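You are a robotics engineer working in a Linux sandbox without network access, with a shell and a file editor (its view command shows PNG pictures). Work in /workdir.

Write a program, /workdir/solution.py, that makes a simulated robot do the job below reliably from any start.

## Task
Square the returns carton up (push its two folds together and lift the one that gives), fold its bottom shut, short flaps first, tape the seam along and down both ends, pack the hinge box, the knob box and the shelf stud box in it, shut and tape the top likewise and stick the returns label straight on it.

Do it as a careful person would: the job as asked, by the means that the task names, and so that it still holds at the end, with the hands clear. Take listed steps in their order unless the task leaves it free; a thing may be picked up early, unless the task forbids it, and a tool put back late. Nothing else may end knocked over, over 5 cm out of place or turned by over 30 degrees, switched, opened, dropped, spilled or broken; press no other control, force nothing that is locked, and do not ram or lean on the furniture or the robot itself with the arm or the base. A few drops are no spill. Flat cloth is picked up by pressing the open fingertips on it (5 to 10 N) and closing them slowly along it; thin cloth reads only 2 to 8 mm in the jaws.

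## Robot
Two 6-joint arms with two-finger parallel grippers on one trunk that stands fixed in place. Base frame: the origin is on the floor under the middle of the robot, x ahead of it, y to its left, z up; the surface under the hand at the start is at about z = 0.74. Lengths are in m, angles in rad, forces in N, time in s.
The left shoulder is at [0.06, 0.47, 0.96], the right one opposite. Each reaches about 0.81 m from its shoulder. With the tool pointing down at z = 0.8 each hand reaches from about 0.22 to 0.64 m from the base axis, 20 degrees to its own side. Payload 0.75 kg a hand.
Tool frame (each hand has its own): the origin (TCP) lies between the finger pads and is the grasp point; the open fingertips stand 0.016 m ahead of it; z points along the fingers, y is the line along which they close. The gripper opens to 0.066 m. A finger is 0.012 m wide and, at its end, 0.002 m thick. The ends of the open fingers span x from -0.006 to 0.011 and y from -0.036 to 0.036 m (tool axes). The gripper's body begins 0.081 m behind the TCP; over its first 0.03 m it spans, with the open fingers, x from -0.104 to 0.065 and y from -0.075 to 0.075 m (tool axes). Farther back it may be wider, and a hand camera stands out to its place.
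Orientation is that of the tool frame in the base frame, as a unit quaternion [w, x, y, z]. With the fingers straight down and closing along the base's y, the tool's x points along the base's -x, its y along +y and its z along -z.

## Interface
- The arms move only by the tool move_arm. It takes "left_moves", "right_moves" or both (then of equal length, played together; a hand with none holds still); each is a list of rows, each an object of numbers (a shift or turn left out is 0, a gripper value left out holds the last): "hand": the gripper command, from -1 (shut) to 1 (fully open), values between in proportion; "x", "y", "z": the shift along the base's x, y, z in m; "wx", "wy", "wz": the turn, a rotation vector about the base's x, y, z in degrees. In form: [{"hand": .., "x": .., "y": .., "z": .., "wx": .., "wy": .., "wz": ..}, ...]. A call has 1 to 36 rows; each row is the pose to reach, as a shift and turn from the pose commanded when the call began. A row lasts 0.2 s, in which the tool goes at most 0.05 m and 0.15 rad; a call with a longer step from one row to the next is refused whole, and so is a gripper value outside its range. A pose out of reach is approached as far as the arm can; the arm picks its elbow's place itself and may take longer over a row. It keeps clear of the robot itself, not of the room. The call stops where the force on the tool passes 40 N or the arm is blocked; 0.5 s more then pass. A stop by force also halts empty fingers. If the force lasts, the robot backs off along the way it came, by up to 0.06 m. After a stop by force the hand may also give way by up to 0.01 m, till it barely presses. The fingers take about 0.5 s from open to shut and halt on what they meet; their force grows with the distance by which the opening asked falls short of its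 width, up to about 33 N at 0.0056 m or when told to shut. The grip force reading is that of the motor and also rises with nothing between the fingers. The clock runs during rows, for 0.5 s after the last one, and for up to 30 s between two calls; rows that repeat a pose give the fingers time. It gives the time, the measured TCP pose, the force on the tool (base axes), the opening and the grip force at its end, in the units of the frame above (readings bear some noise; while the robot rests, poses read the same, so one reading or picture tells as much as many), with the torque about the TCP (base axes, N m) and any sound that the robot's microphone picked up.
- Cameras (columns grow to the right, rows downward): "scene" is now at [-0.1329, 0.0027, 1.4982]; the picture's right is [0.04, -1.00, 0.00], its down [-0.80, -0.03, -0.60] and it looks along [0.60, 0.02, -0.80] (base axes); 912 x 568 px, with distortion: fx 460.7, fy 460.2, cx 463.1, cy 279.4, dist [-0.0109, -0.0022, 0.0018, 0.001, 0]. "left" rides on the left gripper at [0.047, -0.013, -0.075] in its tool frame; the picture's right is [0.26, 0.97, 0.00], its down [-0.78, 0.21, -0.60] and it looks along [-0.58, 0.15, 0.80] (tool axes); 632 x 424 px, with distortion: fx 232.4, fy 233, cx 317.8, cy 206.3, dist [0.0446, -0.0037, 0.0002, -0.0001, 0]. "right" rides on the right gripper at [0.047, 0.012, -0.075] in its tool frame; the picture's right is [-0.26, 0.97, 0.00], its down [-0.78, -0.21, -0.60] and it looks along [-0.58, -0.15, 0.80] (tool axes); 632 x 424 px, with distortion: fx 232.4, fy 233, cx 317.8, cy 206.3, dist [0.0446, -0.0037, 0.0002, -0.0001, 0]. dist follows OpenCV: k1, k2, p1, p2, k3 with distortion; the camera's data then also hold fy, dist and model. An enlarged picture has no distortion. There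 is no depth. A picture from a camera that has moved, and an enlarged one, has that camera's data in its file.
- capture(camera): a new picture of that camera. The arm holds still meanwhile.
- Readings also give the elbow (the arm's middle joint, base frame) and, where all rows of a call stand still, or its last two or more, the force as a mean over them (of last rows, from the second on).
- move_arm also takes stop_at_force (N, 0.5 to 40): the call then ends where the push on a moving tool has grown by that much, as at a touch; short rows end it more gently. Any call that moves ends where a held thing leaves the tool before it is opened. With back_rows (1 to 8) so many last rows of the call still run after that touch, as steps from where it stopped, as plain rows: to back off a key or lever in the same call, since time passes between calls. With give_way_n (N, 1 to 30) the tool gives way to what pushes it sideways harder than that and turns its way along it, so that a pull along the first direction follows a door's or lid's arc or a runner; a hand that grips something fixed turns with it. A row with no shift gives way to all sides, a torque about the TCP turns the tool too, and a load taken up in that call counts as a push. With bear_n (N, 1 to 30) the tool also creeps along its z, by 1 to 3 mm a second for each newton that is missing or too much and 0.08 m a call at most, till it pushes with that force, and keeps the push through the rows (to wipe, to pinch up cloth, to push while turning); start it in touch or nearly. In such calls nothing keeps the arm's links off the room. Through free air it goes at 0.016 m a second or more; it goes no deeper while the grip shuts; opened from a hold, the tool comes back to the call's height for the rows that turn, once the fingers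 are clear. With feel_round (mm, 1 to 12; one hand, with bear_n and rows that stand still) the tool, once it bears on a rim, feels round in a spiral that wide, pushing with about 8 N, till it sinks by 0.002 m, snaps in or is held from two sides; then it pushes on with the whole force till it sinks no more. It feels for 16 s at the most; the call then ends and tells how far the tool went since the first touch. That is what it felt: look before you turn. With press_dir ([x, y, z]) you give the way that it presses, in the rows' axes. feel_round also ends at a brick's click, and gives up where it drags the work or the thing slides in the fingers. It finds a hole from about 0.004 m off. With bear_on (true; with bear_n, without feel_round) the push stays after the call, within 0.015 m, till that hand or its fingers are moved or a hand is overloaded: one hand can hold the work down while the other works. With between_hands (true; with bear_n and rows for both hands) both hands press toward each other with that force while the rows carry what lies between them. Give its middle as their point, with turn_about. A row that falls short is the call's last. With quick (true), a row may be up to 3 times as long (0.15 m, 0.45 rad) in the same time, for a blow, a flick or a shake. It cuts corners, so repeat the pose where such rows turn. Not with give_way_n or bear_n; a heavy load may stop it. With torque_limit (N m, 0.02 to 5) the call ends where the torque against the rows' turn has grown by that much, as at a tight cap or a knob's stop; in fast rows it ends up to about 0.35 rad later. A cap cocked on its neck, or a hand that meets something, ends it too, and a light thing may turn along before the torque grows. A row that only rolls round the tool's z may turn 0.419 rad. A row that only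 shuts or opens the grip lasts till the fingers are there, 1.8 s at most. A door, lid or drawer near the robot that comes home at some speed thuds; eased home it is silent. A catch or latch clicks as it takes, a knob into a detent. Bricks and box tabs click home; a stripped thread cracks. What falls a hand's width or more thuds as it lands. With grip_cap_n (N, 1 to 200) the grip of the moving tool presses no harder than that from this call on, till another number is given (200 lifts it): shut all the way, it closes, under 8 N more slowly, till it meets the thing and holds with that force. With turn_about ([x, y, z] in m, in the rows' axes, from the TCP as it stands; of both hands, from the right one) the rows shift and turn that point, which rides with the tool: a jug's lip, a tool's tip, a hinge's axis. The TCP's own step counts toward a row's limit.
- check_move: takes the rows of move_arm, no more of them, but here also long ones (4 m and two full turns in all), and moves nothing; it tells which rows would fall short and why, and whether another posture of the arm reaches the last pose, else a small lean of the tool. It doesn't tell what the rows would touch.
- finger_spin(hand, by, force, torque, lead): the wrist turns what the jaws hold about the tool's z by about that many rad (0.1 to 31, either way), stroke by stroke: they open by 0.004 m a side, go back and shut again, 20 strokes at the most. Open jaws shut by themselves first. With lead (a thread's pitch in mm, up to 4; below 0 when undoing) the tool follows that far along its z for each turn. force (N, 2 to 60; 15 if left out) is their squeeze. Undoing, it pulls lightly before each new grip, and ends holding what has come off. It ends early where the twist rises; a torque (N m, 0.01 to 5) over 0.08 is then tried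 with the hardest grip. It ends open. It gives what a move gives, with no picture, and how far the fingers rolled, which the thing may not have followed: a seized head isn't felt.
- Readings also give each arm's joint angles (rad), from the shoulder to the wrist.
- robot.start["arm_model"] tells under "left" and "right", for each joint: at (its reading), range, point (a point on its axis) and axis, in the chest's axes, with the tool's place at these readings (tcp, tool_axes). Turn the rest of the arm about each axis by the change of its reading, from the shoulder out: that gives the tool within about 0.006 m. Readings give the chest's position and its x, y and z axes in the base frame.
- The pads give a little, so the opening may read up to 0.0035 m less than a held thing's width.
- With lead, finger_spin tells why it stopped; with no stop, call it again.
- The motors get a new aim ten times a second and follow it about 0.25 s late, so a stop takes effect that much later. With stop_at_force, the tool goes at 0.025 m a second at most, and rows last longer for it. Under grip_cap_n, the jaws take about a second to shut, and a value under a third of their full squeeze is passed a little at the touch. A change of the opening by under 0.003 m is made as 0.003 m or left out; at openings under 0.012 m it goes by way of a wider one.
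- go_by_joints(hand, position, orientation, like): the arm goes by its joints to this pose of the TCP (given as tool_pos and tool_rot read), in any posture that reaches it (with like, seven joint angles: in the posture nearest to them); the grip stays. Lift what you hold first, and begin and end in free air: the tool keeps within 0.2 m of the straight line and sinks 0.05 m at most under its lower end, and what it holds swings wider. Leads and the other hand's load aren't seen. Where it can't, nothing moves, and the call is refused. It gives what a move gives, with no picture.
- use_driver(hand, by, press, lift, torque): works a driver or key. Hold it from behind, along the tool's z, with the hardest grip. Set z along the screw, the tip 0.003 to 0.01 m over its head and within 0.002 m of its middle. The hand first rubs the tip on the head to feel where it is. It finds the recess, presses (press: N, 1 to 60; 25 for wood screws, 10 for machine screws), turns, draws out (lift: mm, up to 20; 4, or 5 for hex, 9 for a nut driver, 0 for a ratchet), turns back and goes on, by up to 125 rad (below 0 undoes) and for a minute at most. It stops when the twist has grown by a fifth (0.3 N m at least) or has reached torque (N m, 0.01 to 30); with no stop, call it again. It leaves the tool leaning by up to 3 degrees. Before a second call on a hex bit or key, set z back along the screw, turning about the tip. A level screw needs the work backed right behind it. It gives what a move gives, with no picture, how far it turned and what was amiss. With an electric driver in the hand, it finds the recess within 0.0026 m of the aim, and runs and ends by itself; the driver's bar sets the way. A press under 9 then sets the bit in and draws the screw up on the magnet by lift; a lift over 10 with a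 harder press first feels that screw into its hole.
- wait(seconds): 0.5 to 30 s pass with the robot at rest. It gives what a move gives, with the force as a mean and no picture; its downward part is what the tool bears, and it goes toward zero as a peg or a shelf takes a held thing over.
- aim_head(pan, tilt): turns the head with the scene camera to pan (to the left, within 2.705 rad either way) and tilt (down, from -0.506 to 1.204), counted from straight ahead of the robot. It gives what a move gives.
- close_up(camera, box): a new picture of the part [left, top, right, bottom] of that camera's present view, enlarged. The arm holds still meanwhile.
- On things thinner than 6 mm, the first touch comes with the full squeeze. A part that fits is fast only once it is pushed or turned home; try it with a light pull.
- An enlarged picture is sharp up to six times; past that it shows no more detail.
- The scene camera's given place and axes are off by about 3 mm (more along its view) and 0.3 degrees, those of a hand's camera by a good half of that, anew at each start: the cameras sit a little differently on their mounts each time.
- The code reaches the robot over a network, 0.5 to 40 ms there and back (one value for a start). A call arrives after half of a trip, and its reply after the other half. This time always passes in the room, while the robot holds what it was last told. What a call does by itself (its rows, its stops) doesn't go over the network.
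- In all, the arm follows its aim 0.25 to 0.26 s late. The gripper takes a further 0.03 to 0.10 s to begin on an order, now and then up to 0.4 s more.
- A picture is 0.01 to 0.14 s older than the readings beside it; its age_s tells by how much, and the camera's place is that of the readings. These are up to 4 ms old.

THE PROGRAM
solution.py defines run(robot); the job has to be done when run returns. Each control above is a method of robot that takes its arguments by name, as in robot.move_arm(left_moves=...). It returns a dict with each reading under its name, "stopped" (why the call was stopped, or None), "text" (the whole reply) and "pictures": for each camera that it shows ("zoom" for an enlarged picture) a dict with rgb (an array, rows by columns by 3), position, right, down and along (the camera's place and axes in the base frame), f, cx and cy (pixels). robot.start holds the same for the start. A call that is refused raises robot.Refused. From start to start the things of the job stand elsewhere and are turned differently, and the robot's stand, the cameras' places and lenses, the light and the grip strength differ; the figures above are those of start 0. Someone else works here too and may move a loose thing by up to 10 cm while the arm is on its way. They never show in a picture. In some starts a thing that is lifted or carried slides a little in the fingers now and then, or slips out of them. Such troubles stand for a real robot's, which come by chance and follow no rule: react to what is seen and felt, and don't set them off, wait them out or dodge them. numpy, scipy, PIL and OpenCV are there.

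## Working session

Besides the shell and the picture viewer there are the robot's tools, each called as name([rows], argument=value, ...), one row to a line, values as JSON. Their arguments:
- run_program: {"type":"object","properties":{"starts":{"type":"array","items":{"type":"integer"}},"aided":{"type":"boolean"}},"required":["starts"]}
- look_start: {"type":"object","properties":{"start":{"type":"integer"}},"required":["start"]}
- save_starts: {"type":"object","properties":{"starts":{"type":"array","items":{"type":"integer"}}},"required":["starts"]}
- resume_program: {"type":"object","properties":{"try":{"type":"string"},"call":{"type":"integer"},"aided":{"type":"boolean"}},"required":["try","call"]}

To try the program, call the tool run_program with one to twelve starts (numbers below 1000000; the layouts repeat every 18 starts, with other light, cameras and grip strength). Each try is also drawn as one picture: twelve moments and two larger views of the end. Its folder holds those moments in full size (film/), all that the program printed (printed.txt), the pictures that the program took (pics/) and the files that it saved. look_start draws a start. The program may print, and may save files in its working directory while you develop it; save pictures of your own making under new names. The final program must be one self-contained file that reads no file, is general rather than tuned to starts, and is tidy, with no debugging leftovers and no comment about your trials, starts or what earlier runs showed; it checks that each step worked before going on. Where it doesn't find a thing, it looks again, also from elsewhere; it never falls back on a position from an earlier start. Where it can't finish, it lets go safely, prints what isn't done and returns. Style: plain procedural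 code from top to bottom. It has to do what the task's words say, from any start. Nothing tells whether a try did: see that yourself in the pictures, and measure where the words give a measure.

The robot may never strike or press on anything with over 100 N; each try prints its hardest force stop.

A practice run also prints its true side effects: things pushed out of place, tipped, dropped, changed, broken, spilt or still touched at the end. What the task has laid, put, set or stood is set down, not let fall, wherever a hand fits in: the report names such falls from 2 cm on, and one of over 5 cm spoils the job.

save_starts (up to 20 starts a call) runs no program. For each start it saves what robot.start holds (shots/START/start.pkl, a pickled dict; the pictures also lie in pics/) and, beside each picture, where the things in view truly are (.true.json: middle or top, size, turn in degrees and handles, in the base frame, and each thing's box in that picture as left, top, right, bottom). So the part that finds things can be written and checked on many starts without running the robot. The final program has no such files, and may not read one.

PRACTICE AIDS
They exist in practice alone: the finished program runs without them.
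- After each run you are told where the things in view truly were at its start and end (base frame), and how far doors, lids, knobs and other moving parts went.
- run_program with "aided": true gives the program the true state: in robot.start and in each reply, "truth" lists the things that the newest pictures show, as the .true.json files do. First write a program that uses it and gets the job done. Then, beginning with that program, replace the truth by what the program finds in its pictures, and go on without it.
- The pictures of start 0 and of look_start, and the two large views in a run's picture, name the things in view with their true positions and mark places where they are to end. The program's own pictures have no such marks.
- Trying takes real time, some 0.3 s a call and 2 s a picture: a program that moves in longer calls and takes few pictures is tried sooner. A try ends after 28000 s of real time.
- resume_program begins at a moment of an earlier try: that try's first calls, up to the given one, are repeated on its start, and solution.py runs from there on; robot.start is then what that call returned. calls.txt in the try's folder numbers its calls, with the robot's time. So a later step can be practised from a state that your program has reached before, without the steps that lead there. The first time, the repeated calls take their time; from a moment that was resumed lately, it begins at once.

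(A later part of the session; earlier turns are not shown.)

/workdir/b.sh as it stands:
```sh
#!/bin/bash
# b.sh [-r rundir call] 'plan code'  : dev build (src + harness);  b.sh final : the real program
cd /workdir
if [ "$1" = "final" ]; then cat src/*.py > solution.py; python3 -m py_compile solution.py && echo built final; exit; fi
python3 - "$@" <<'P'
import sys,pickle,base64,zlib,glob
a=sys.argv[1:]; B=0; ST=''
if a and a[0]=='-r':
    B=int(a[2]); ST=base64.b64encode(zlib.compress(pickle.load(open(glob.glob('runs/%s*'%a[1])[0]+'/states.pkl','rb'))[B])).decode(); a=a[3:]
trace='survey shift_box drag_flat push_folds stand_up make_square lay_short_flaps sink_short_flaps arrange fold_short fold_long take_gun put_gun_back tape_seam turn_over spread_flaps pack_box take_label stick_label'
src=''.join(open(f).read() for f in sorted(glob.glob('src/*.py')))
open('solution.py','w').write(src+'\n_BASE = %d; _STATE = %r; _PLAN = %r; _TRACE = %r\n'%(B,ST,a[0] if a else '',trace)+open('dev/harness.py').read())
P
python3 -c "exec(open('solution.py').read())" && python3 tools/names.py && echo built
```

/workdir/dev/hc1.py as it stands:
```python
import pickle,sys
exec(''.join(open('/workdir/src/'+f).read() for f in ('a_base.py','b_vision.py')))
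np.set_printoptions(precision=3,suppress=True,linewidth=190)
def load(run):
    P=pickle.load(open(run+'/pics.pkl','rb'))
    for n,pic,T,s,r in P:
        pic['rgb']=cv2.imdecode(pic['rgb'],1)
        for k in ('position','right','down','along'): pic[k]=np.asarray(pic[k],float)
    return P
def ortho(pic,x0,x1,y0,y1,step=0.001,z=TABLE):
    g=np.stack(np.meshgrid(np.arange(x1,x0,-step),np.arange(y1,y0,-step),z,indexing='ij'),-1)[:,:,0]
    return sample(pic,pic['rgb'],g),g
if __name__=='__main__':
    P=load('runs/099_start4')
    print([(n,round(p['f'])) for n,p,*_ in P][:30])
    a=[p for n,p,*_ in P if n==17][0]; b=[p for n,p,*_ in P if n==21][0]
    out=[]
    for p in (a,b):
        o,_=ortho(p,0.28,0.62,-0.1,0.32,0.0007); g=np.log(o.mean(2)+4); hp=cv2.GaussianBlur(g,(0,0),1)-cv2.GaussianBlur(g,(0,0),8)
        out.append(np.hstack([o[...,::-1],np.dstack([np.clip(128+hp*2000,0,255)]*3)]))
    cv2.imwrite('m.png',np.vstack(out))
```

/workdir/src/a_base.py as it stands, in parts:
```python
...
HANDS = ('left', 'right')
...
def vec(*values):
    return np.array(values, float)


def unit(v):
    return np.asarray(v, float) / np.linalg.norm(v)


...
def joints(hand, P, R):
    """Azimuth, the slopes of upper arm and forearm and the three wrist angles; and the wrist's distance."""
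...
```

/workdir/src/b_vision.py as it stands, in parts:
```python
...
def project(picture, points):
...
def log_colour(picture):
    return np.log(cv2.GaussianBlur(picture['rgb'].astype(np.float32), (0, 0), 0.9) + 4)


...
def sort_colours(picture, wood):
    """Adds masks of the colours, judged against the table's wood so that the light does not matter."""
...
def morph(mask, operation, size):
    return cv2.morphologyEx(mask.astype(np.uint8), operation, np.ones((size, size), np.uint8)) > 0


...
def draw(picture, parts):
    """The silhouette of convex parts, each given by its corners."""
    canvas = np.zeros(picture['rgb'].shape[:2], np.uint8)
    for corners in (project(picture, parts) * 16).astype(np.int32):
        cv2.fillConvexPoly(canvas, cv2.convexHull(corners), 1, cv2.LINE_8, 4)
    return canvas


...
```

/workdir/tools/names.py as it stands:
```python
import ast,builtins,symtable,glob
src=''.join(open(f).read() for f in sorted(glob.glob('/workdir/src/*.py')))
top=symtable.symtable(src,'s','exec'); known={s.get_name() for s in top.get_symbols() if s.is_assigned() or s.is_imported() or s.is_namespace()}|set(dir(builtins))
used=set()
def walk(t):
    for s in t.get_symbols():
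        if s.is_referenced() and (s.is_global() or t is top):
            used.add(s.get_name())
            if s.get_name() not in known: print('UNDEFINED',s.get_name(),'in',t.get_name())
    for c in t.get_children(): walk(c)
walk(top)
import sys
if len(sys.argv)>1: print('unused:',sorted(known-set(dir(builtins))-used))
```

View /workdir/m.png

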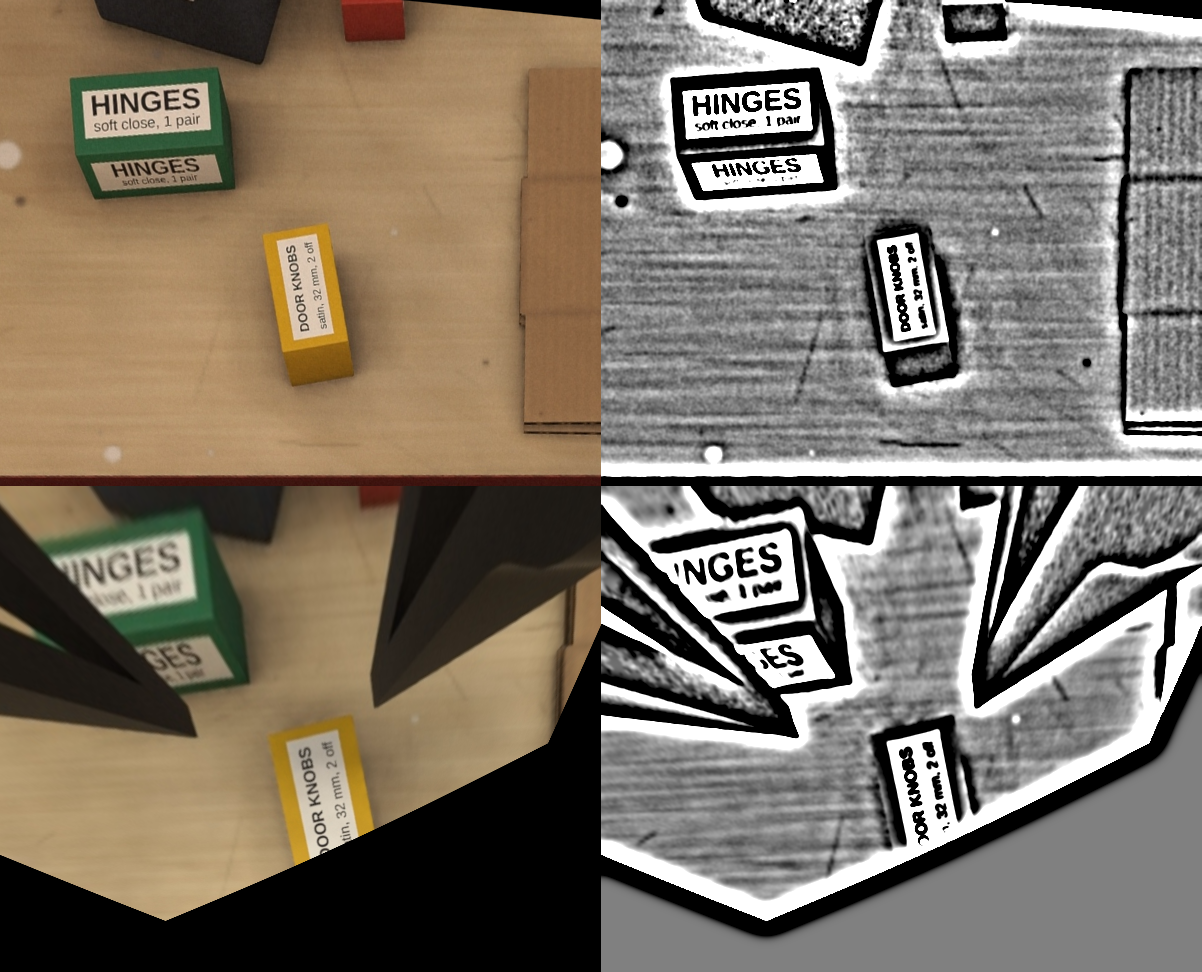

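```bash
cd /workdir && ls shots shots/1 shots/1/pics | head -50 | tr '\n' ' '; python3 - <<'P'
import json
for c in ('left','right','scene'):
    d=json.load(open('/workdir/shots/1/pics/000_%s.true.json'%c))
    d=d if isinstance(d,list) else d.get('things',d)
    print(c)
    for t in d: print('  ',t['name'],{k:v for k,v in t.items() if 'box' in k or 'pict' in k})
P
```

```text
shots: 0 1 10 11 12 13 14 15 16 17 2 3 4 5 6 7 8 9  shots/1: pics start.pkl  shots/1/pics: 000_left.json 000_left.png 000_left.true.json 000_right.json 000_right.png 000_right.true.json 000_scene.json 000_scene.png 000_scene.true.json left
   returns carton {'box': [114, -18, 142, 59]}
   hinge box {}
   returns carton inside {}
   knob box {}
   shelf stud box {'box': [149, 2, 216, 80]}
   returns label {'box': [236, -13, 333, 119]}
   returns carton left bottom flap {}
   returns carton front bottom flap {}
   returns carton left wall {'box': [-28, -25, 139, 56]}
   returns carton back bottom flap {}
   label feeder {'box': [232, 4, 354, 142]}
   returns carton back wall {'box': [-28, -22, 16, 47]}
   returns carton left top flap {'box': [14, 41, 157, 115]}
   returns carton front top flap {'box': [14, 46, 159, 117]}
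   returns carton back top flap {'box': [-25, 41, 51, 108]}
   leaflet {'box': [-5, 135, 206, 303]}
right
   returns carton {}
   hinge box {}
   returns carton inside {}
   knob box {'box': [478, -22, 613, 33]}
   shelf stud box {'box': [487, 101, 560, 139]}
   returns label {}
   returns carton left bottom flap {'box': [310, 23, 445, 144]}
   returns carton front bottom flap {'box': [257, 19, 437, 140]}
   returns carton left wall {'box': [330, 97, 451, 199]}
   returns carton back bottom flap {'box': [161, 80, 326, 190]}
   label feeder {'box': [588, 65, 659, 142]}
   returns carton back wall {'box': [195, 140, 352, 234]}
   returns carton left top flap {'box': [352, 180, 426, 233]}
   returns carton front top flap {'box': [349, 198, 364, 233]}
   returns carton back top flap {'box': [240, 201, 362, 264]}
   leaflet {'box': [251, 234, 573, 433]}
scene
   returns carton {}
   hinge box {'box': [333, 316, 373, 363]}
   returns carton inside {}
   knob box {'box': [414, 320, 455, 351]}
   shelf stud box {'box': [415, 266, 446, 299]}
   returns label {'box': [340, 250, 388, 299]}
   returns carton left bottom flap {'box': [466, 296, 537, 336]}
   returns carton front bottom flap {'box': [467, 300, 567, 338]}
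   returns carton left wall {'box': [458, 266, 529, 307]}
   returns carton back bottom flap {'box': [531, 286, 632, 326]}
   label feeder {'box': [329, 241, 397, 309]}
   returns carton back wall {'box': [519, 254, 621, 299]}
   returns carton left top flap {'box': [455, 244, 518, 274]}
   returns carton front top flap {'box': [455, 244, 519, 273]}
   returns carton back top flap {'box': [513, 233, 603, 264]}
   leaflet {'box': [433, 99, 604, 239]}
```

```bash
cd /workdir && ./b.sh 'V["keep"]=1
survey()
rng=np.random.default_rng(3)
for hand in HANDS:
    k=0
    while k<26:
        side=SIDE[hand]
        if k<20: P=vec(rng.uniform(0.28,0.5),rng.uniform(-0.25,0.05),rng.uniform(0.8,0.93)); way=heading(-side*90+rng.uniform(-55,55)); lean=rng.uniform(8,65)
        else: P=vec(rng.uniform(0.33,0.55),side*rng.uniform(0.25,0.55) if side<0 else rng.uniform(0.1,0.35),rng.uniform(0.84,0.9)); way=heading(rng.uniform(-150,150)); lean=rng.uniform(5,30)
        R=leaning(way,lean)
        if k%3==2 and k<20: R=R@turn(Z,rng.choice([-90,90,-45,45]))
        pose=tip_at(P,R,1)
        if ease(hand,[pose],obstacles())[0]<0.02: continue
        k+=1
        travel(**{hand:pose},exact=False); call("wait",seconds=0.6)
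        look_close(P-R[:,2]*0.02,0.2); call("capture",camera=hand)
    stand_clear([hand])
'
```

```text
built
```

run_program(starts=[1,2,4], aided=true)

```text
start 1: the program ran to its end; ended at 248 s after 228 calls; force stops 0; side effects: none; picture: runs/100_start1/film.png
truly, at the start (base frame, m): returns carton middle [0.434, -0.083, 0.742], turned -79.0 degrees; hinge box middle [0.262, 0.247, 0.759], turned 177.0 degrees; returns carton inside top [0.39, -0.092, 0.818], turned -79.0 degrees; knob box middle [0.282, 0.078, 0.759], turned 100.0 degrees; shelf stud box middle [0.428, 0.098, 0.754], turned -31.0 degrees; returns label middle [0.401, 0.24, 0.815], turned -64.0 degrees; returns carton left bottom flap middle [0.344, -0.065, 0.748], turned to 0.0 degrees (shut 90.0, open 0.0); returns carton front bottom flap middle [0.347, -0.1, 0.742], turned to 0.0 degrees (shut 90.0, open 0.0); returns carton left wall middle [0.427, -0.049, 0.748], turned to 2.0 degrees (shut 90.0, open 0.0); returns carton back bottom flap middle [0.375, -0.247, 0.751], turned to 0.0 degrees (shut 90.0, open 0.0); label feeder middle [0.424, 0.252, 0.777], turned -64.0 degrees; returns carton back wall middle [0.462, -0.23, 0.751], turned to 178.0 degrees (shut 90.0, open 0.0); returns carton left top flap middle [0.511, -0.032, 0.748], turned to 0.0 degrees (shut 90.0, open 0.0); returns carton front top flap middle [0.521, -0.066, 0.742], turned to 0.0 degrees (shut 90.0, open 0.0); returns carton back top flap middle [0.55, -0.213, 0.751], turned to 0.0 degrees (shut 90.0, open 0.0); leaflet middle [0.72, -0.114, 0.873], turned -78.0 degrees
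truly, at the end (base frame, m): returns carton middle [0.434, -0.083, 0.742], turned -79.0 degrees; hinge box middle [0.262, 0.247, 0.759], turned 177.0 degrees; returns carton inside top [0.39, -0.092, 0.818], turned -79.0 degrees; knob box middle [0.282, 0.078, 0.759], turned 100.0 degrees; shelf stud box middle [0.428, 0.098, 0.754], turned -31.0 degrees; returns label middle [0.401, 0.24, 0.815], turned -64.0 degrees; blue tape gun middle [0.496, -0.549, 0.769], turned 15.0 degrees
truly, parts that move: returns carton left bottom flap turns from 90 (shut) to 0 (open) degrees: 0 at the start, 0 to 0 on the way, 0 at the end; returns carton front bottom flap turns from 90 (shut) to 0 (open) degrees: 0 at the start, 0 to 0 on the way, 0 at the end; returns carton left wall turns from 90 (shut) to 0 (open) degrees: 2 at the start, 2 to 2 on the way, 2 at the end; returns carton back bottom flap turns from 90 (shut) to 0 (open) degrees: 0 at the start, 0 to 0 on the way, 0 at the end; returns carton back wall turns from 90 (shut) to 0 (open) degrees: 178 at the start, 178 to 178 on the way, 178 at the end; returns carton left top flap turns from 90 (shut) to 0 (open) degrees: 0 at the start, 0 to 0 on the way, 0 at the end; returns carton front top flap turns from 90 (shut) to 0 (open) degrees: 0 at the start, 0 to 0 on the way, 0 at the end; returns carton back top flap turns from 90 (shut) to 0 (open) degrees: 0 at the start, 0 to 0 on the way, 0 at the end

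start 2: the program ran to its end; ended at 248 s after 229 calls; force stops 0; side effects: none; picture: runs/100_start2/film.png
truly, at the start (base frame, m): returns carton middle [0.482, -0.081, 0.742], turned -95.0 degrees; hinge box middle [0.424, 0.277, 0.759], turned 153.0 degrees; returns carton inside top [0.437, -0.078, 0.818], turned -95.0 degrees; knob box middle [0.405, 0.121, 0.759], turned -10.0 degrees; shelf stud box middle [0.553, 0.091, 0.754], turned 23.0 degrees; returns label middle [0.602, 0.258, 0.815], turned -66.0 degrees; returns carton back bottom flap middle [0.381, -0.223, 0.751], turned to 0.0 degrees (shut 90.0, open 0.0); returns carton front bottom flap middle [0.393, -0.074, 0.742], turned to 0.0 degrees (shut 90.0, open 0.0); returns carton left bottom flap middle [0.4, -0.039, 0.748], turned to 0.0 degrees (shut 90.0, open 0.0); returns carton back wall middle [0.469, -0.231, 0.751], turned to 178.0 degrees (shut 90.0, open 0.0); returns carton left wall middle [0.485, -0.046, 0.748], turned to 2.0 degrees (shut 90.0, open 0.0); label feeder middle [0.626, 0.268, 0.777], turned -66.0 degrees; returns carton back top flap middle [0.558, -0.238, 0.751], turned to 0.0 degrees (shut 90.0, open 0.0); returns carton left top flap middle [0.569, -0.053, 0.748], turned to 0.0 degrees (shut 90.0, open 0.0); returns carton front top flap middle [0.57, -0.088, 0.742], turned to 0.0 degrees (shut 90.0, open 0.0)
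truly, at the end (base frame, m): returns carton middle [0.482, -0.081, 0.742], turned -95.0 degrees; hinge box middle [0.424, 0.277, 0.759], turned 153.0 degrees; returns carton inside top [0.437, -0.078, 0.818], turned -95.0 degrees; knob box middle [0.405, 0.121, 0.759], turned -10.0 degrees; shelf stud box middle [0.553, 0.091, 0.754], turned 23.0 degrees; returns label middle [0.602, 0.258, 0.815], turned -66.0 degrees; blue tape gun middle [0.493, -0.453, 0.769], turned 4.0 degrees
truly, parts that move: returns carton back bottom flap turns from 90 (shut) to 0 (open) degrees: 0 at the start, 0 to 0 on the way, 0 at the end; returns carton front bottom flap turns from 90 (shut) to 0 (open) degrees: 0 at the start, 0 to 0 on the way, 0 at the end; returns carton left bottom flap turns from 90 (shut) to 0 (open) degrees: 0 at the start, 0 to 0 on the way, 0 at the end; returns carton back wall turns from 90 (shut) to 0 (open) degrees: 178 at the start, 178 to 178 on the way, 178 at the end; returns carton left wall turns from 90 (shut) to 0 (open) degrees: 2 at the start, 2 to 2 on the way, 2 at the end; returns carton back top flap turns from 90 (shut) to 0 (open) degrees: 0 at the start, 0 to 0 on the way, 0 at the end; returns carton left top flap turns from 90 (shut) to 0 (open) degrees: 0 at the start, 0 to 0 on the way, 0 at the end; returns carton front top flap turns from 90 (shut) to 0 (open) degrees: 0 at the start, 0 to 0 on the way, 0 at the end

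start 4: the program ran to its end; ended at 252 s after 229 calls; force stops 0; side effects: none; picture: runs/100_start4/film.png
truly, at the start (base frame, m): hinge box middle [0.503, 0.21, 0.759], turned -86.0 degrees; returns carton inside top [0.389, -0.153, 0.818], turned -91.0 degrees; knob box middle [0.385, 0.104, 0.759], turned 10.0 degrees; shelf stud box middle [0.616, 0.061, 0.754], turned -178.0 degrees; returns label middle [0.605, 0.189, 0.815], turned -106.0 degrees; returns carton left bottom flap middle [0.349, -0.117, 0.748], turned to 0.0 degrees (shut 90.0, open 0.0); returns carton front bottom flap middle [0.345, -0.152, 0.742], turned to 0.0 degrees (shut 90.0, open 0.0); returns carton left wall middle [0.434, -0.118, 0.748], turned to 2.0 degrees (shut 90.0, open 0.0); returns carton back bottom flap middle [0.343, -0.302, 0.751], turned to 0.0 degrees (shut 90.0, open 0.0); returns carton left top flap middle [0.519, -0.12, 0.748], turned to 0.0 degrees (shut 90.0, open 0.0); returns carton front top flap middle [0.523, -0.155, 0.742], turned to 0.0 degrees (shut 90.0, open 0.0); returns carton back wall middle [0.432, -0.303, 0.751], turned to 178.0 degrees (shut 90.0, open 0.0); returns carton back top flap middle [0.52, -0.305, 0.751], turned to 0.0 degrees (shut 90.0, open 0.0)
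truly, at the end (base frame, m): returns carton middle [0.434, -0.154, 0.742], turned -91.0 degrees; hinge box middle [0.503, 0.21, 0.759], turned -86.0 degrees; returns carton inside top [0.389, -0.153, 0.818], turned -91.0 degrees; knob box middle [0.385, 0.104, 0.759], turned 10.0 degrees; shelf stud box middle [0.616, 0.061, 0.754], turned -178.0 degrees; returns label middle [0.605, 0.189, 0.815], turned -106.0 degrees; blue tape gun middle [0.516, -0.514, 0.769], turned 7.0 degrees; returns carton back bottom flap middle [0.343, -0.302, 0.751], turned to 0.0 degrees (shut 90.0, open 0.0); returns carton right wall middle [0.431, -0.339, 0.744], turned to 2.0 degrees (shut 90.0, open 0.0); returns carton back wall middle [0.432, -0.303, 0.751], turned to 178.0 degrees (shut 90.0, open 0.0)
truly, parts that move: returns carton left bottom flap turns from 90 (shut) to 0 (open) degrees: 0 at the start, 0 to 0 on the way, 0 at the end; returns carton front bottom flap turns from 90 (shut) to 0 (open) degrees: 0 at the start, 0 to 0 on the way, 0 at the end; returns carton left wall turns from 90 (shut) to 0 (open) degrees: 2 at the start, 2 to 2 on the way, 2 at the end; returns carton back bottom flap turns from 90 (shut) to 0 (open) degrees: 0 at the start, 0 to 0 on the way, 0 at the end; returns carton left top flap turns from 90 (shut) to 0 (open) degrees: 0 at the start, 0 to 0 on the way, 0 at the end; returns carton front top flap turns from 90 (shut) to 0 (open) degrees: 0 at the start, 0 to 0 on the way, 0 at the end; returns carton back wall turns from 90 (shut) to 0 (open) degrees: 178 at the start, 178 to 178 on the way, 178 at the end; returns carton back top flap turns from 90 (shut) to 0 (open) degrees: 0 at the start, 0 to 0 on the way, 0 at the end
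```

```bash
cd /workdir && cat > dev/hc2.py <<'P'
exec(open('/workdir/dev/hc1.py').read().split("if __name__")[0])
def pose_of(r,hand):
    w,x,y,z=r[hand+'_tool_rot']; return vec(*r[hand+'_tool_pos']),Rotation.from_quat([x,y,z,w]).as_matrix()
def shots(run):
    P=load(run); out=[]; 
    P=[p for p in P if p[0]>16]
    for a,b in zip(P[0::2],P[1::2]):
        hand='left' if len(out)<26 else 'right'
        out.append((hand,a[1],b[1],a[4],a[3]))
    return out
FING=np.array([(x,y,z) for x,y,z in ((-0.003,0.033,0.016),(0.007,0.033,0.016),(-0.003,0.035,0.016),(0.007,0.035,0.016),(0.027,0.033,-0.055),(-0.027,0.033,-0.055),(0.02,0.05,-0.055),(-0.02,0.05,-0.055))])
if __name__=='__main__':
    sh=shots('runs/100_start4'); tiles=[]
    for hand,z,h,r,s in sh[:12]+sh[26:38]:
        p,R=pose_of(r,hand); im=z['rgb'][...,::-1].copy()
        for sg in (1,-1):
            q=project(z,p+(FING*[1,sg,1])@R.T); cv2.polylines(im,[cv2.convexHull(q.astype(np.int32))],True,(0,255,0),1)
        c=project(z,p-R[:,2]*0.02).astype(int); H,W=im.shape[:2]; x0=np.clip(c[0]-380,0,W-760); y0=np.clip(c[1]-330,0,max(H-660,0))
        tiles.append(cv2.resize(im[y0:y0+660,x0:x0+760],(304,264),interpolation=cv2.INTER_AREA))
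    print(im.shape)
    cv2.imwrite('m.png',np.vstack([np.hstack(tiles[i:i+6]) for i in range(0,24,6)]))
P
python3 dev/hc2.py
```

```text
(572, 912, 3)
```

View /workdir/m.png

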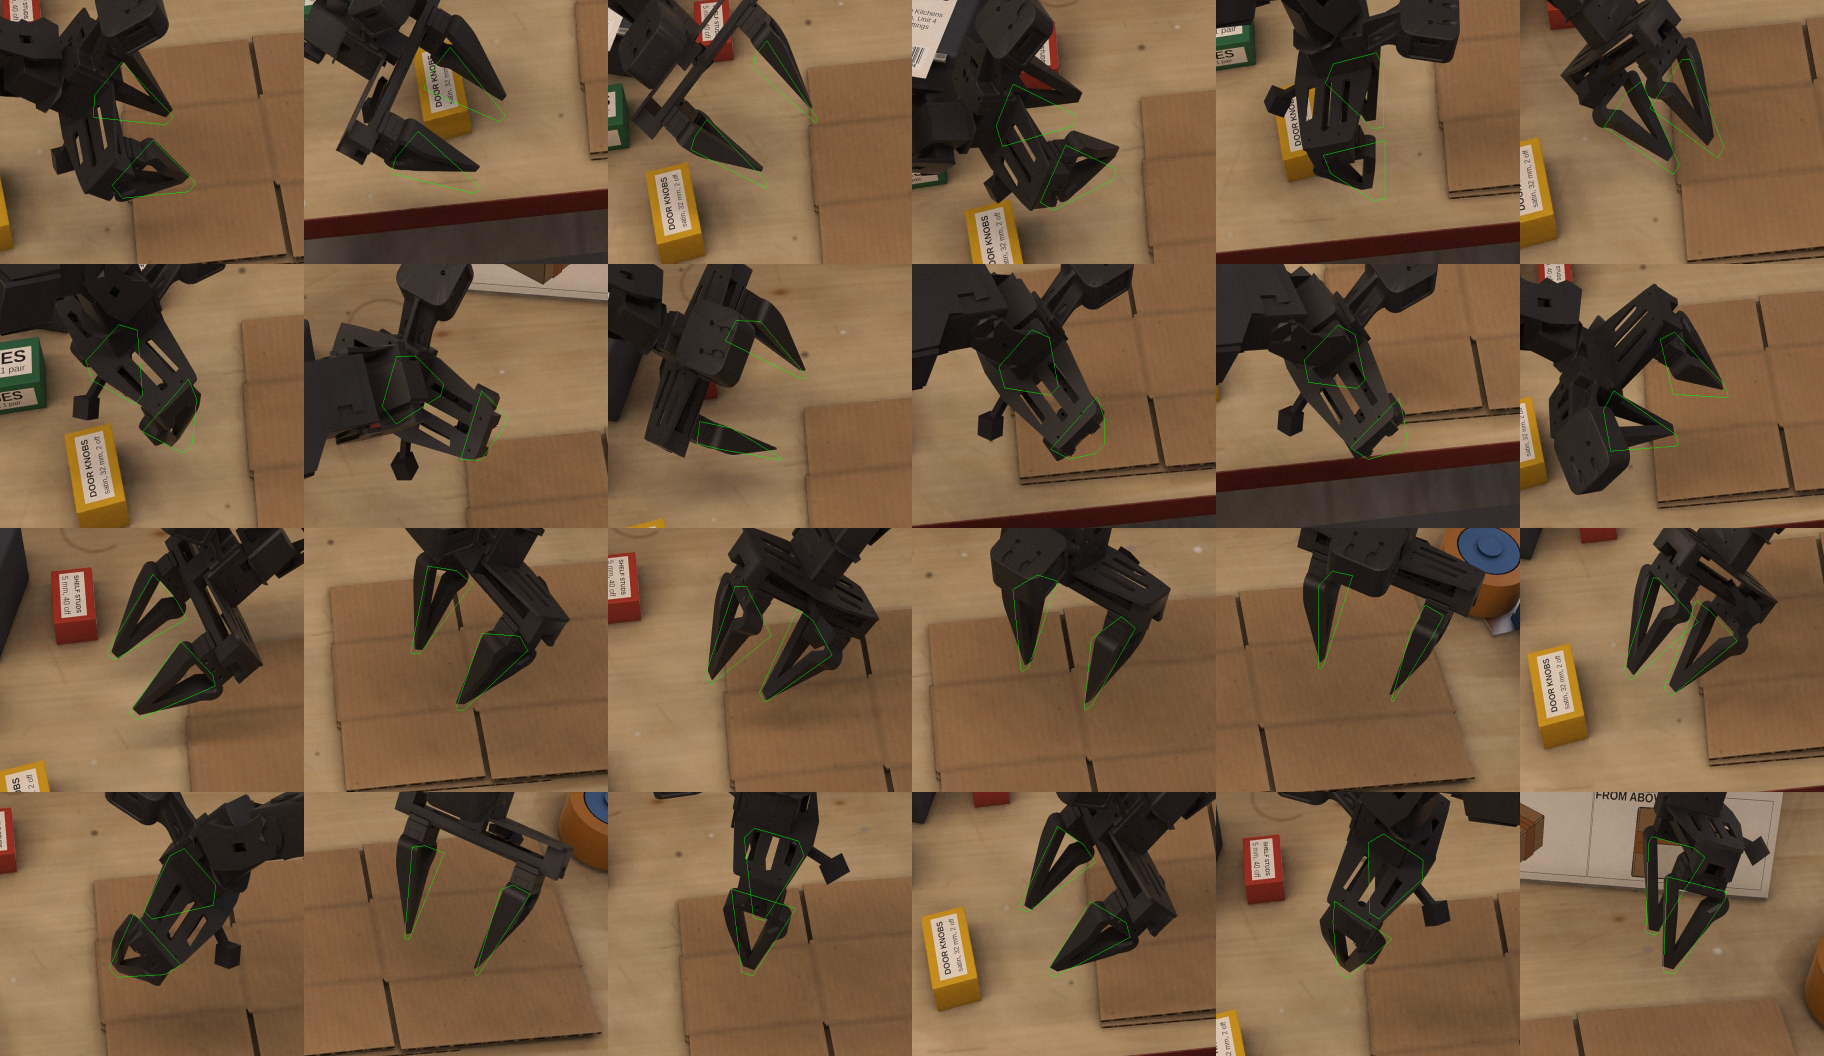

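```bash
cd /workdir && cat > dev/hc3.py <<'P'
exec(open('/workdir/dev/hc2.py').read().split("if __name__")[0])
from scipy.optimize import least_squares
TIPS=np.array([(0.001,0.0338,0.015),(0.001,-0.0338,0.015)])
def tips_in(z,p,R,wood):
    sort_colours(z,wood); g=log_colour(z)[...,1]-wood[1]; dark=morph((g<-0.75)&~z['red']&~z['green']&~z['blue'],cv2.MORPH_OPEN,2); pts=np.argwhere(dark)[:,::-1]; out=[]
    for t in TIPS:
        P=p+R@t; a=project(z,P); b=project(z,p+R@(t*[1,1.1,0]-Z*0.03)); mm=z['f']/((P-z['position'])@z['along'])/1000; d=a-b
        if np.linalg.norm(d)<24*mm: out.append(None); continue
        d=unit(d); near=pts[np.linalg.norm(pts-a,axis=1)<22*mm]
        if len(near)<20: out.append(None); continue
        s=near@d; tip=near[s>s.max()-0.7*mm].mean(0)
        ok=np.linalg.norm(tip-a)<20*mm and 0.05<(np.linalg.norm(pts-tip,axis=1)<8*mm).sum()/(np.pi*64*mm*mm)<0.2
        out.append((tip,mm) if ok else None)
    return out
def data(run):
    D={'left':[],'right':[]}
    for i,(hand,z,h,r,s) in enumerate(shots(run)):
        p,R=pose_of(r,hand)
        for t,f in zip(TIPS,tips_in(z,p,R,s['scene wood'])):
            if f: D[hand].append(dict(i=i%26,t=t,p=p,R=R,q=joints(hand,p,R)[0],px=f[0],mm=f[1],cam={k:z[k] for k in ('position','right','down','along','f','cx','cy')},rq=r[hand+'_joint angles']))
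    return D
if __name__=='__main__':
    A={k:data('runs/100_start%d'%k) for k in (1,2,4)}; pickle.dump(A,open('dev/tips.pkl','wb'))
    for k,D in A.items():
        for hand in HANDS:
            print(k,hand,' '.join('%d:%.0f,%.0f'%(d['i'],*((d['px']-project(d['cam'],d['p']+d['R']@d['t']))/d['mm'])) for d in D[hand]))
P
python3 dev/hc3.py
```

```text
Traceback (most recent call last):
  File "/workdir/dev/hc3.py", line 1, in <module>
    exec(open('/workdir/dev/hc2.py').read().split("if __name__")[0])
    ~~~~^^^^^^^^^^^^^^^^^^^^^^^^^^^^^^^^^^^^^^^^^^^^^^^^^^^^^^^^^^^^
  File "<string>", line 1
    exec(open('/workdir/dev/hc1.py').read().split("
                                                  ^
SyntaxError: unterminated string literal (detected at line 1)
```

```bash
cd /workdir && sed -i "s/split(\"if __name__\")/split(chr(10)+'if __name__')/" dev/hc2.py dev/hc3.py && python3 dev/hc3.py
```

```text
1 left 2:3,-14 8:3,-12 13:-13,5
1 right 3:5,-6 4:4,-5 4:3,-3 7:3,-7 9:-9,8 11:-11,-6 21:3,-4
2 left 2:8,4 5:8,8 8:10,2 23:-8,18
2 right 7:10,-3 19:-0,-1
4 left 8:-1,-7 14:8,14 24:-2,1
4 right 4:-3,-2 7:-2,-3 20:-4,1 21:3,2
```

```bash
cd /workdir && sed -i 's/np.linalg.norm(d)<24\*mm/np.linalg.norm(d)<17*mm/; s/0.05<(np.linalg/0.02<(np.linalg/; s/mm\*mm)<0.2/mm*mm)<0.27/' dev/hc3.py && python3 dev/hc3.py && python3 - <<'P'
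exec(open('/workdir/dev/hc3.py').read().split(chr(10)+'if __name__')[0])
sh=shots('runs/100_start1'); tiles=[]
for hand,z,h,r,s in sh[:6]+sh[26:32]:
    p,R=pose_of(r,hand); f=tips_in(z,p,R,s['scene wood']); g=log_colour(z)[...,1]-s['scene wood'][1]
    im=z['rgb'][...,::-1].copy(); im[g<-0.75]=(90,0,0)
    for t,x in zip(TIPS,f):
        cv2.circle(im,tuple(project(z,p+R@t).astype(int).tolist()),5,(0,255,0),-1)
        if x: cv2.circle(im,tuple(x[0].astype(int).tolist()),6,(0,0,255),2)
    tiles.append(cv2.resize(im,(456,286),interpolation=cv2.INTER_AREA))
cv2.imwrite('m.png',np.vstack([np.hstack(tiles[i:i+4]) for i in range(0,12,4)]))
P
```

```text
1 left 2:3,-14 8:3,-12 11:1,-12 12:8,-10 13:-13,5 13:8,-10 17:8,-3 21:10,-6 24:9,3 24:9,1
1 right 2:-14,0 3:5,-6 3:17,9 4:4,-5 4:3,-3 7:3,-7 7:2,-7 9:-9,8 11:-11,-6 17:8,-5 19:6,-5 21:3,-4
2 left 1:7,2 2:8,4 2:6,2 5:8,8 8:13,2 8:10,2 11:11,6 16:13,2 17:12,6 20:10,-2 21:5,-3 23:-8,18
2 right 1:9,-3 4:10,-1 7:10,-3 7:10,-3 9:1,5 13:10,-3 19:11,-2 19:-0,-1 20:13,4
4 left 2:-3,-11 8:2,-5 8:-1,-7 11:-2,-3 12:-7,-9 13:-6,-9 14:8,14 19:11,-0 21:3,-4 23:1,-4 24:-2,1
4 right 3:-2,-2 4:-3,-2 4:-1,-3 7:-2,-3 7:0,-3 13:1,-4 14:-3,19 17:-10,-6 20:-4,1 21:3,2
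```

View /workdir/m.png

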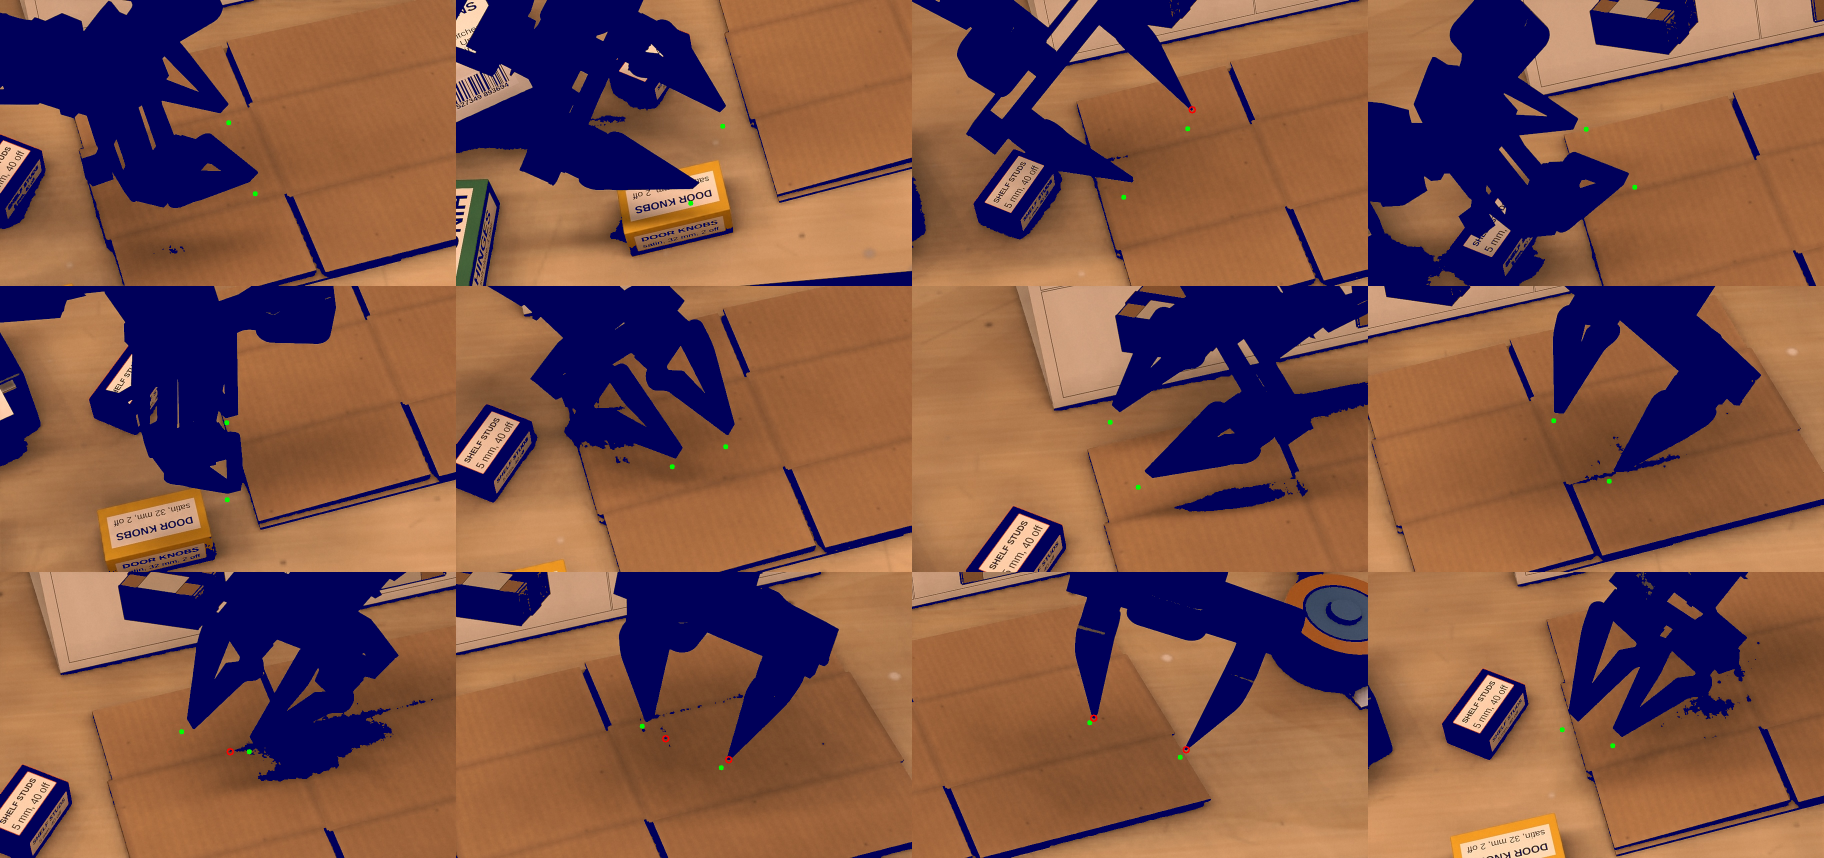

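```bash
cd /workdir && python3 - <<'P'
s=open('dev/hc3.py').read()
a=s.index('def tips_in'); b=s.index('def data')
s=s[:a]+'''END=np.array([(x*w,y,z) for w,z,ys in ((0.0022,0.0155,(0.033,0.0348)),(0.0155,-0.02,(0.033,0.0445))) for x in (-1,1) for y in ys])
def tips_in(z,p,R,wood):
    sort_colours(z,wood); dark=z['dark'].astype(np.float32); out=[]
    for sg in (1,-1):
        P=p+R@(TIPS[0]*[1,sg,1]); a=project(z,P); mm=z['f']/((P-z['position'])@z['along'])/1000
        sil=draw(z,[p+(END*[1,sg,1])@R.T])>0
        yy,xx=np.mgrid[:sil.shape[0],:sil.shape[1]]; disc=np.hypot(xx-a[0],yy-a[1])<14*mm
        band=morph(sil,cv2.MORPH_DILATE,int(6*mm)|1)&~sil&disc; inner=sil&disc
        t=(inner/inner.sum()-band/band.sum()).astype(np.float32); r=int(15*mm); m=int(22*mm); c=a.astype(int)
        t=np.pad(t,r)[c[1]:c[1]+2*r,c[0]:c[0]+2*r]; win=np.pad(dark,r+m)[c[1]:c[1]+2*(r+m),c[0]:c[0]+2*(r+m)]
        if t.shape!=(2*r,2*r) or win.shape!=(2*(r+m),)*2: out.append(None); continue
        sc=cv2.matchTemplate(win,t,cv2.TM_CCORR); _,best,_,loc=cv2.minMaxLoc(sc)
        out.append((a+vec(*loc)-m,mm,best) if best>0.7 else None)
    return out
'''+s[b:]
s=s.replace("mm=f[1],","mm=f[1],sc=f[2],").replace("'%d:%.0f,%.0f'%(d['i'],","'%d:%.0f,%.0f'%(d['i'],")
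s+="            print('   scores',np.percentile([d['sc'] for d in D[hand]],[10,50,90]),len(D[hand]))\n"
open('dev/hc3.py','w').write(s)
P
python3 dev/hc3.py
```

```text
1 left 1:-9,-19 2:-1,-21 2:3,-13 3:-8,-5 5:4,-10 5:3,-13 7:-1,-12 10:-16,-1 11:0,-14 14:4,-17 14:6,-15 17:5,-4 23:6,-15 24:-21,-3
   scores [0.709 0.792 0.871] 14
1 right 1:13,-18 2:6,-8 2:4,-8 5:7,-9 5:3,-10 6:-14,17 7:9,-14 11:4,-3 14:-2,-11 14:2,-11 18:-3,19 23:-7,-5
   scores [0.724 0.801 0.866] 12
2 left 1:4,3 2:5,-3 2:3,0 3:-12,-9 5:6,3 5:6,4 9:-7,14 10:-11,19 11:2,-12 11:7,-1 12:-18,-5 13:-7,-22 13:-4,-12 14:10,1 14:10,0 15:-5,2 16:13,1 19:-10,-14 20:10,-22
   scores [0.72  0.787 0.868] 19
2 right 1:11,-6 2:10,-3 4:16,-7 5:10,-2 5:9,-3 7:15,-9 7:9,-14 11:12,-3 14:7,-7 14:8,-8 16:8,18 21:14,-11 23:-3,-3 24:12,-3
   scores [0.715 0.812 0.873] 14
4 left 0:-1,-7 0:-17,-2 1:2,-17 1:-2,-15 2:-5,-13 2:-7,-13 3:-10,-6 4:-8,-5 4:-11,-7 5:-4,-8 5:-9,-9 7:-8,-12 8:-9,-7 9:-4,-15 10:-6,-13 11:-4,-9 12:-6,-7 12:-12,-10 13:-17,-21 14:-4,-13 14:-1,-14 15:-10,-16 16:2,-13 16:-2,-11 18:-22,-5 21:3,-3 23:1,-2 25:0,-1
   scores [0.725 0.807 0.903] 28
4 right 0:3,-1 1:1,-4 1:3,-3 2:1,-3 2:3,0 3:2,-10 4:1,-8 4:-0,-7 5:2,-3 5:4,0 6:4,-22 7:1,-7 7:0,-5 9:3,-3 9:4,-2 11:1,-3 11:3,-1 12:-2,-3 12:-1,-1 13:5,-8 13:7,-7 14:-3,-4 14:-5,-7 15:4,-4 16:1,-2 17:2,-22 19:4,-5 20:-4,0 21:3,-15 21:0,-4 24:-1,-3 24:2,-3
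   scores [0.728 0.813 0.878] 32
```

```bash
cd /workdir && python3 - <<'P'
exec(open('/workdir/dev/hc3.py').read().split(chr(10)+'if __name__')[0])
tiles=[]
for k in (1,2,4):
  sh=shots('runs/100_start%d'%k)
  for hand,z,h,r,s in [sh[i] for i in (2,5,27,30,33)]:
    p,R=pose_of(r,hand); f=tips_in(z,p,R,s['scene wood']); L=log_colour(z)-s['scene wood']
    im=z['rgb'][...,::-1].copy(); im2=im.copy(); im2[z['dark']]=(200,0,0)
    for sg,x in zip((1,-1),f):
        if x:
            q=project(z,p+(END*[1,sg,1])@R.T)+x[0]-project(z,p+R@(TIPS[0]*[1,sg,1])); cv2.polylines(im,[cv2.convexHull(q.astype(np.int32))],True,(0,255,0),1)
    c=project(z,p).astype(int); cut=lambda a:np.pad(a,((200,200),(200,200),(0,0)))[c[1]+60:c[1]+340,c[0]+20:c[0]+380]
    tiles.append(np.vstack([cut(im),cv2.resize(np.hstack([cut(im2),cut(np.clip(np.dstack([128+(L[...,0]-L[...,2])*200]*3),0,255).astype(np.uint8))]),(360,140))]))
cv2.imwrite('m.png',np.vstack([np.hstack(tiles[i:i+5]) for i in range(0,15,5)]))
P
```

```text
(no output)
```

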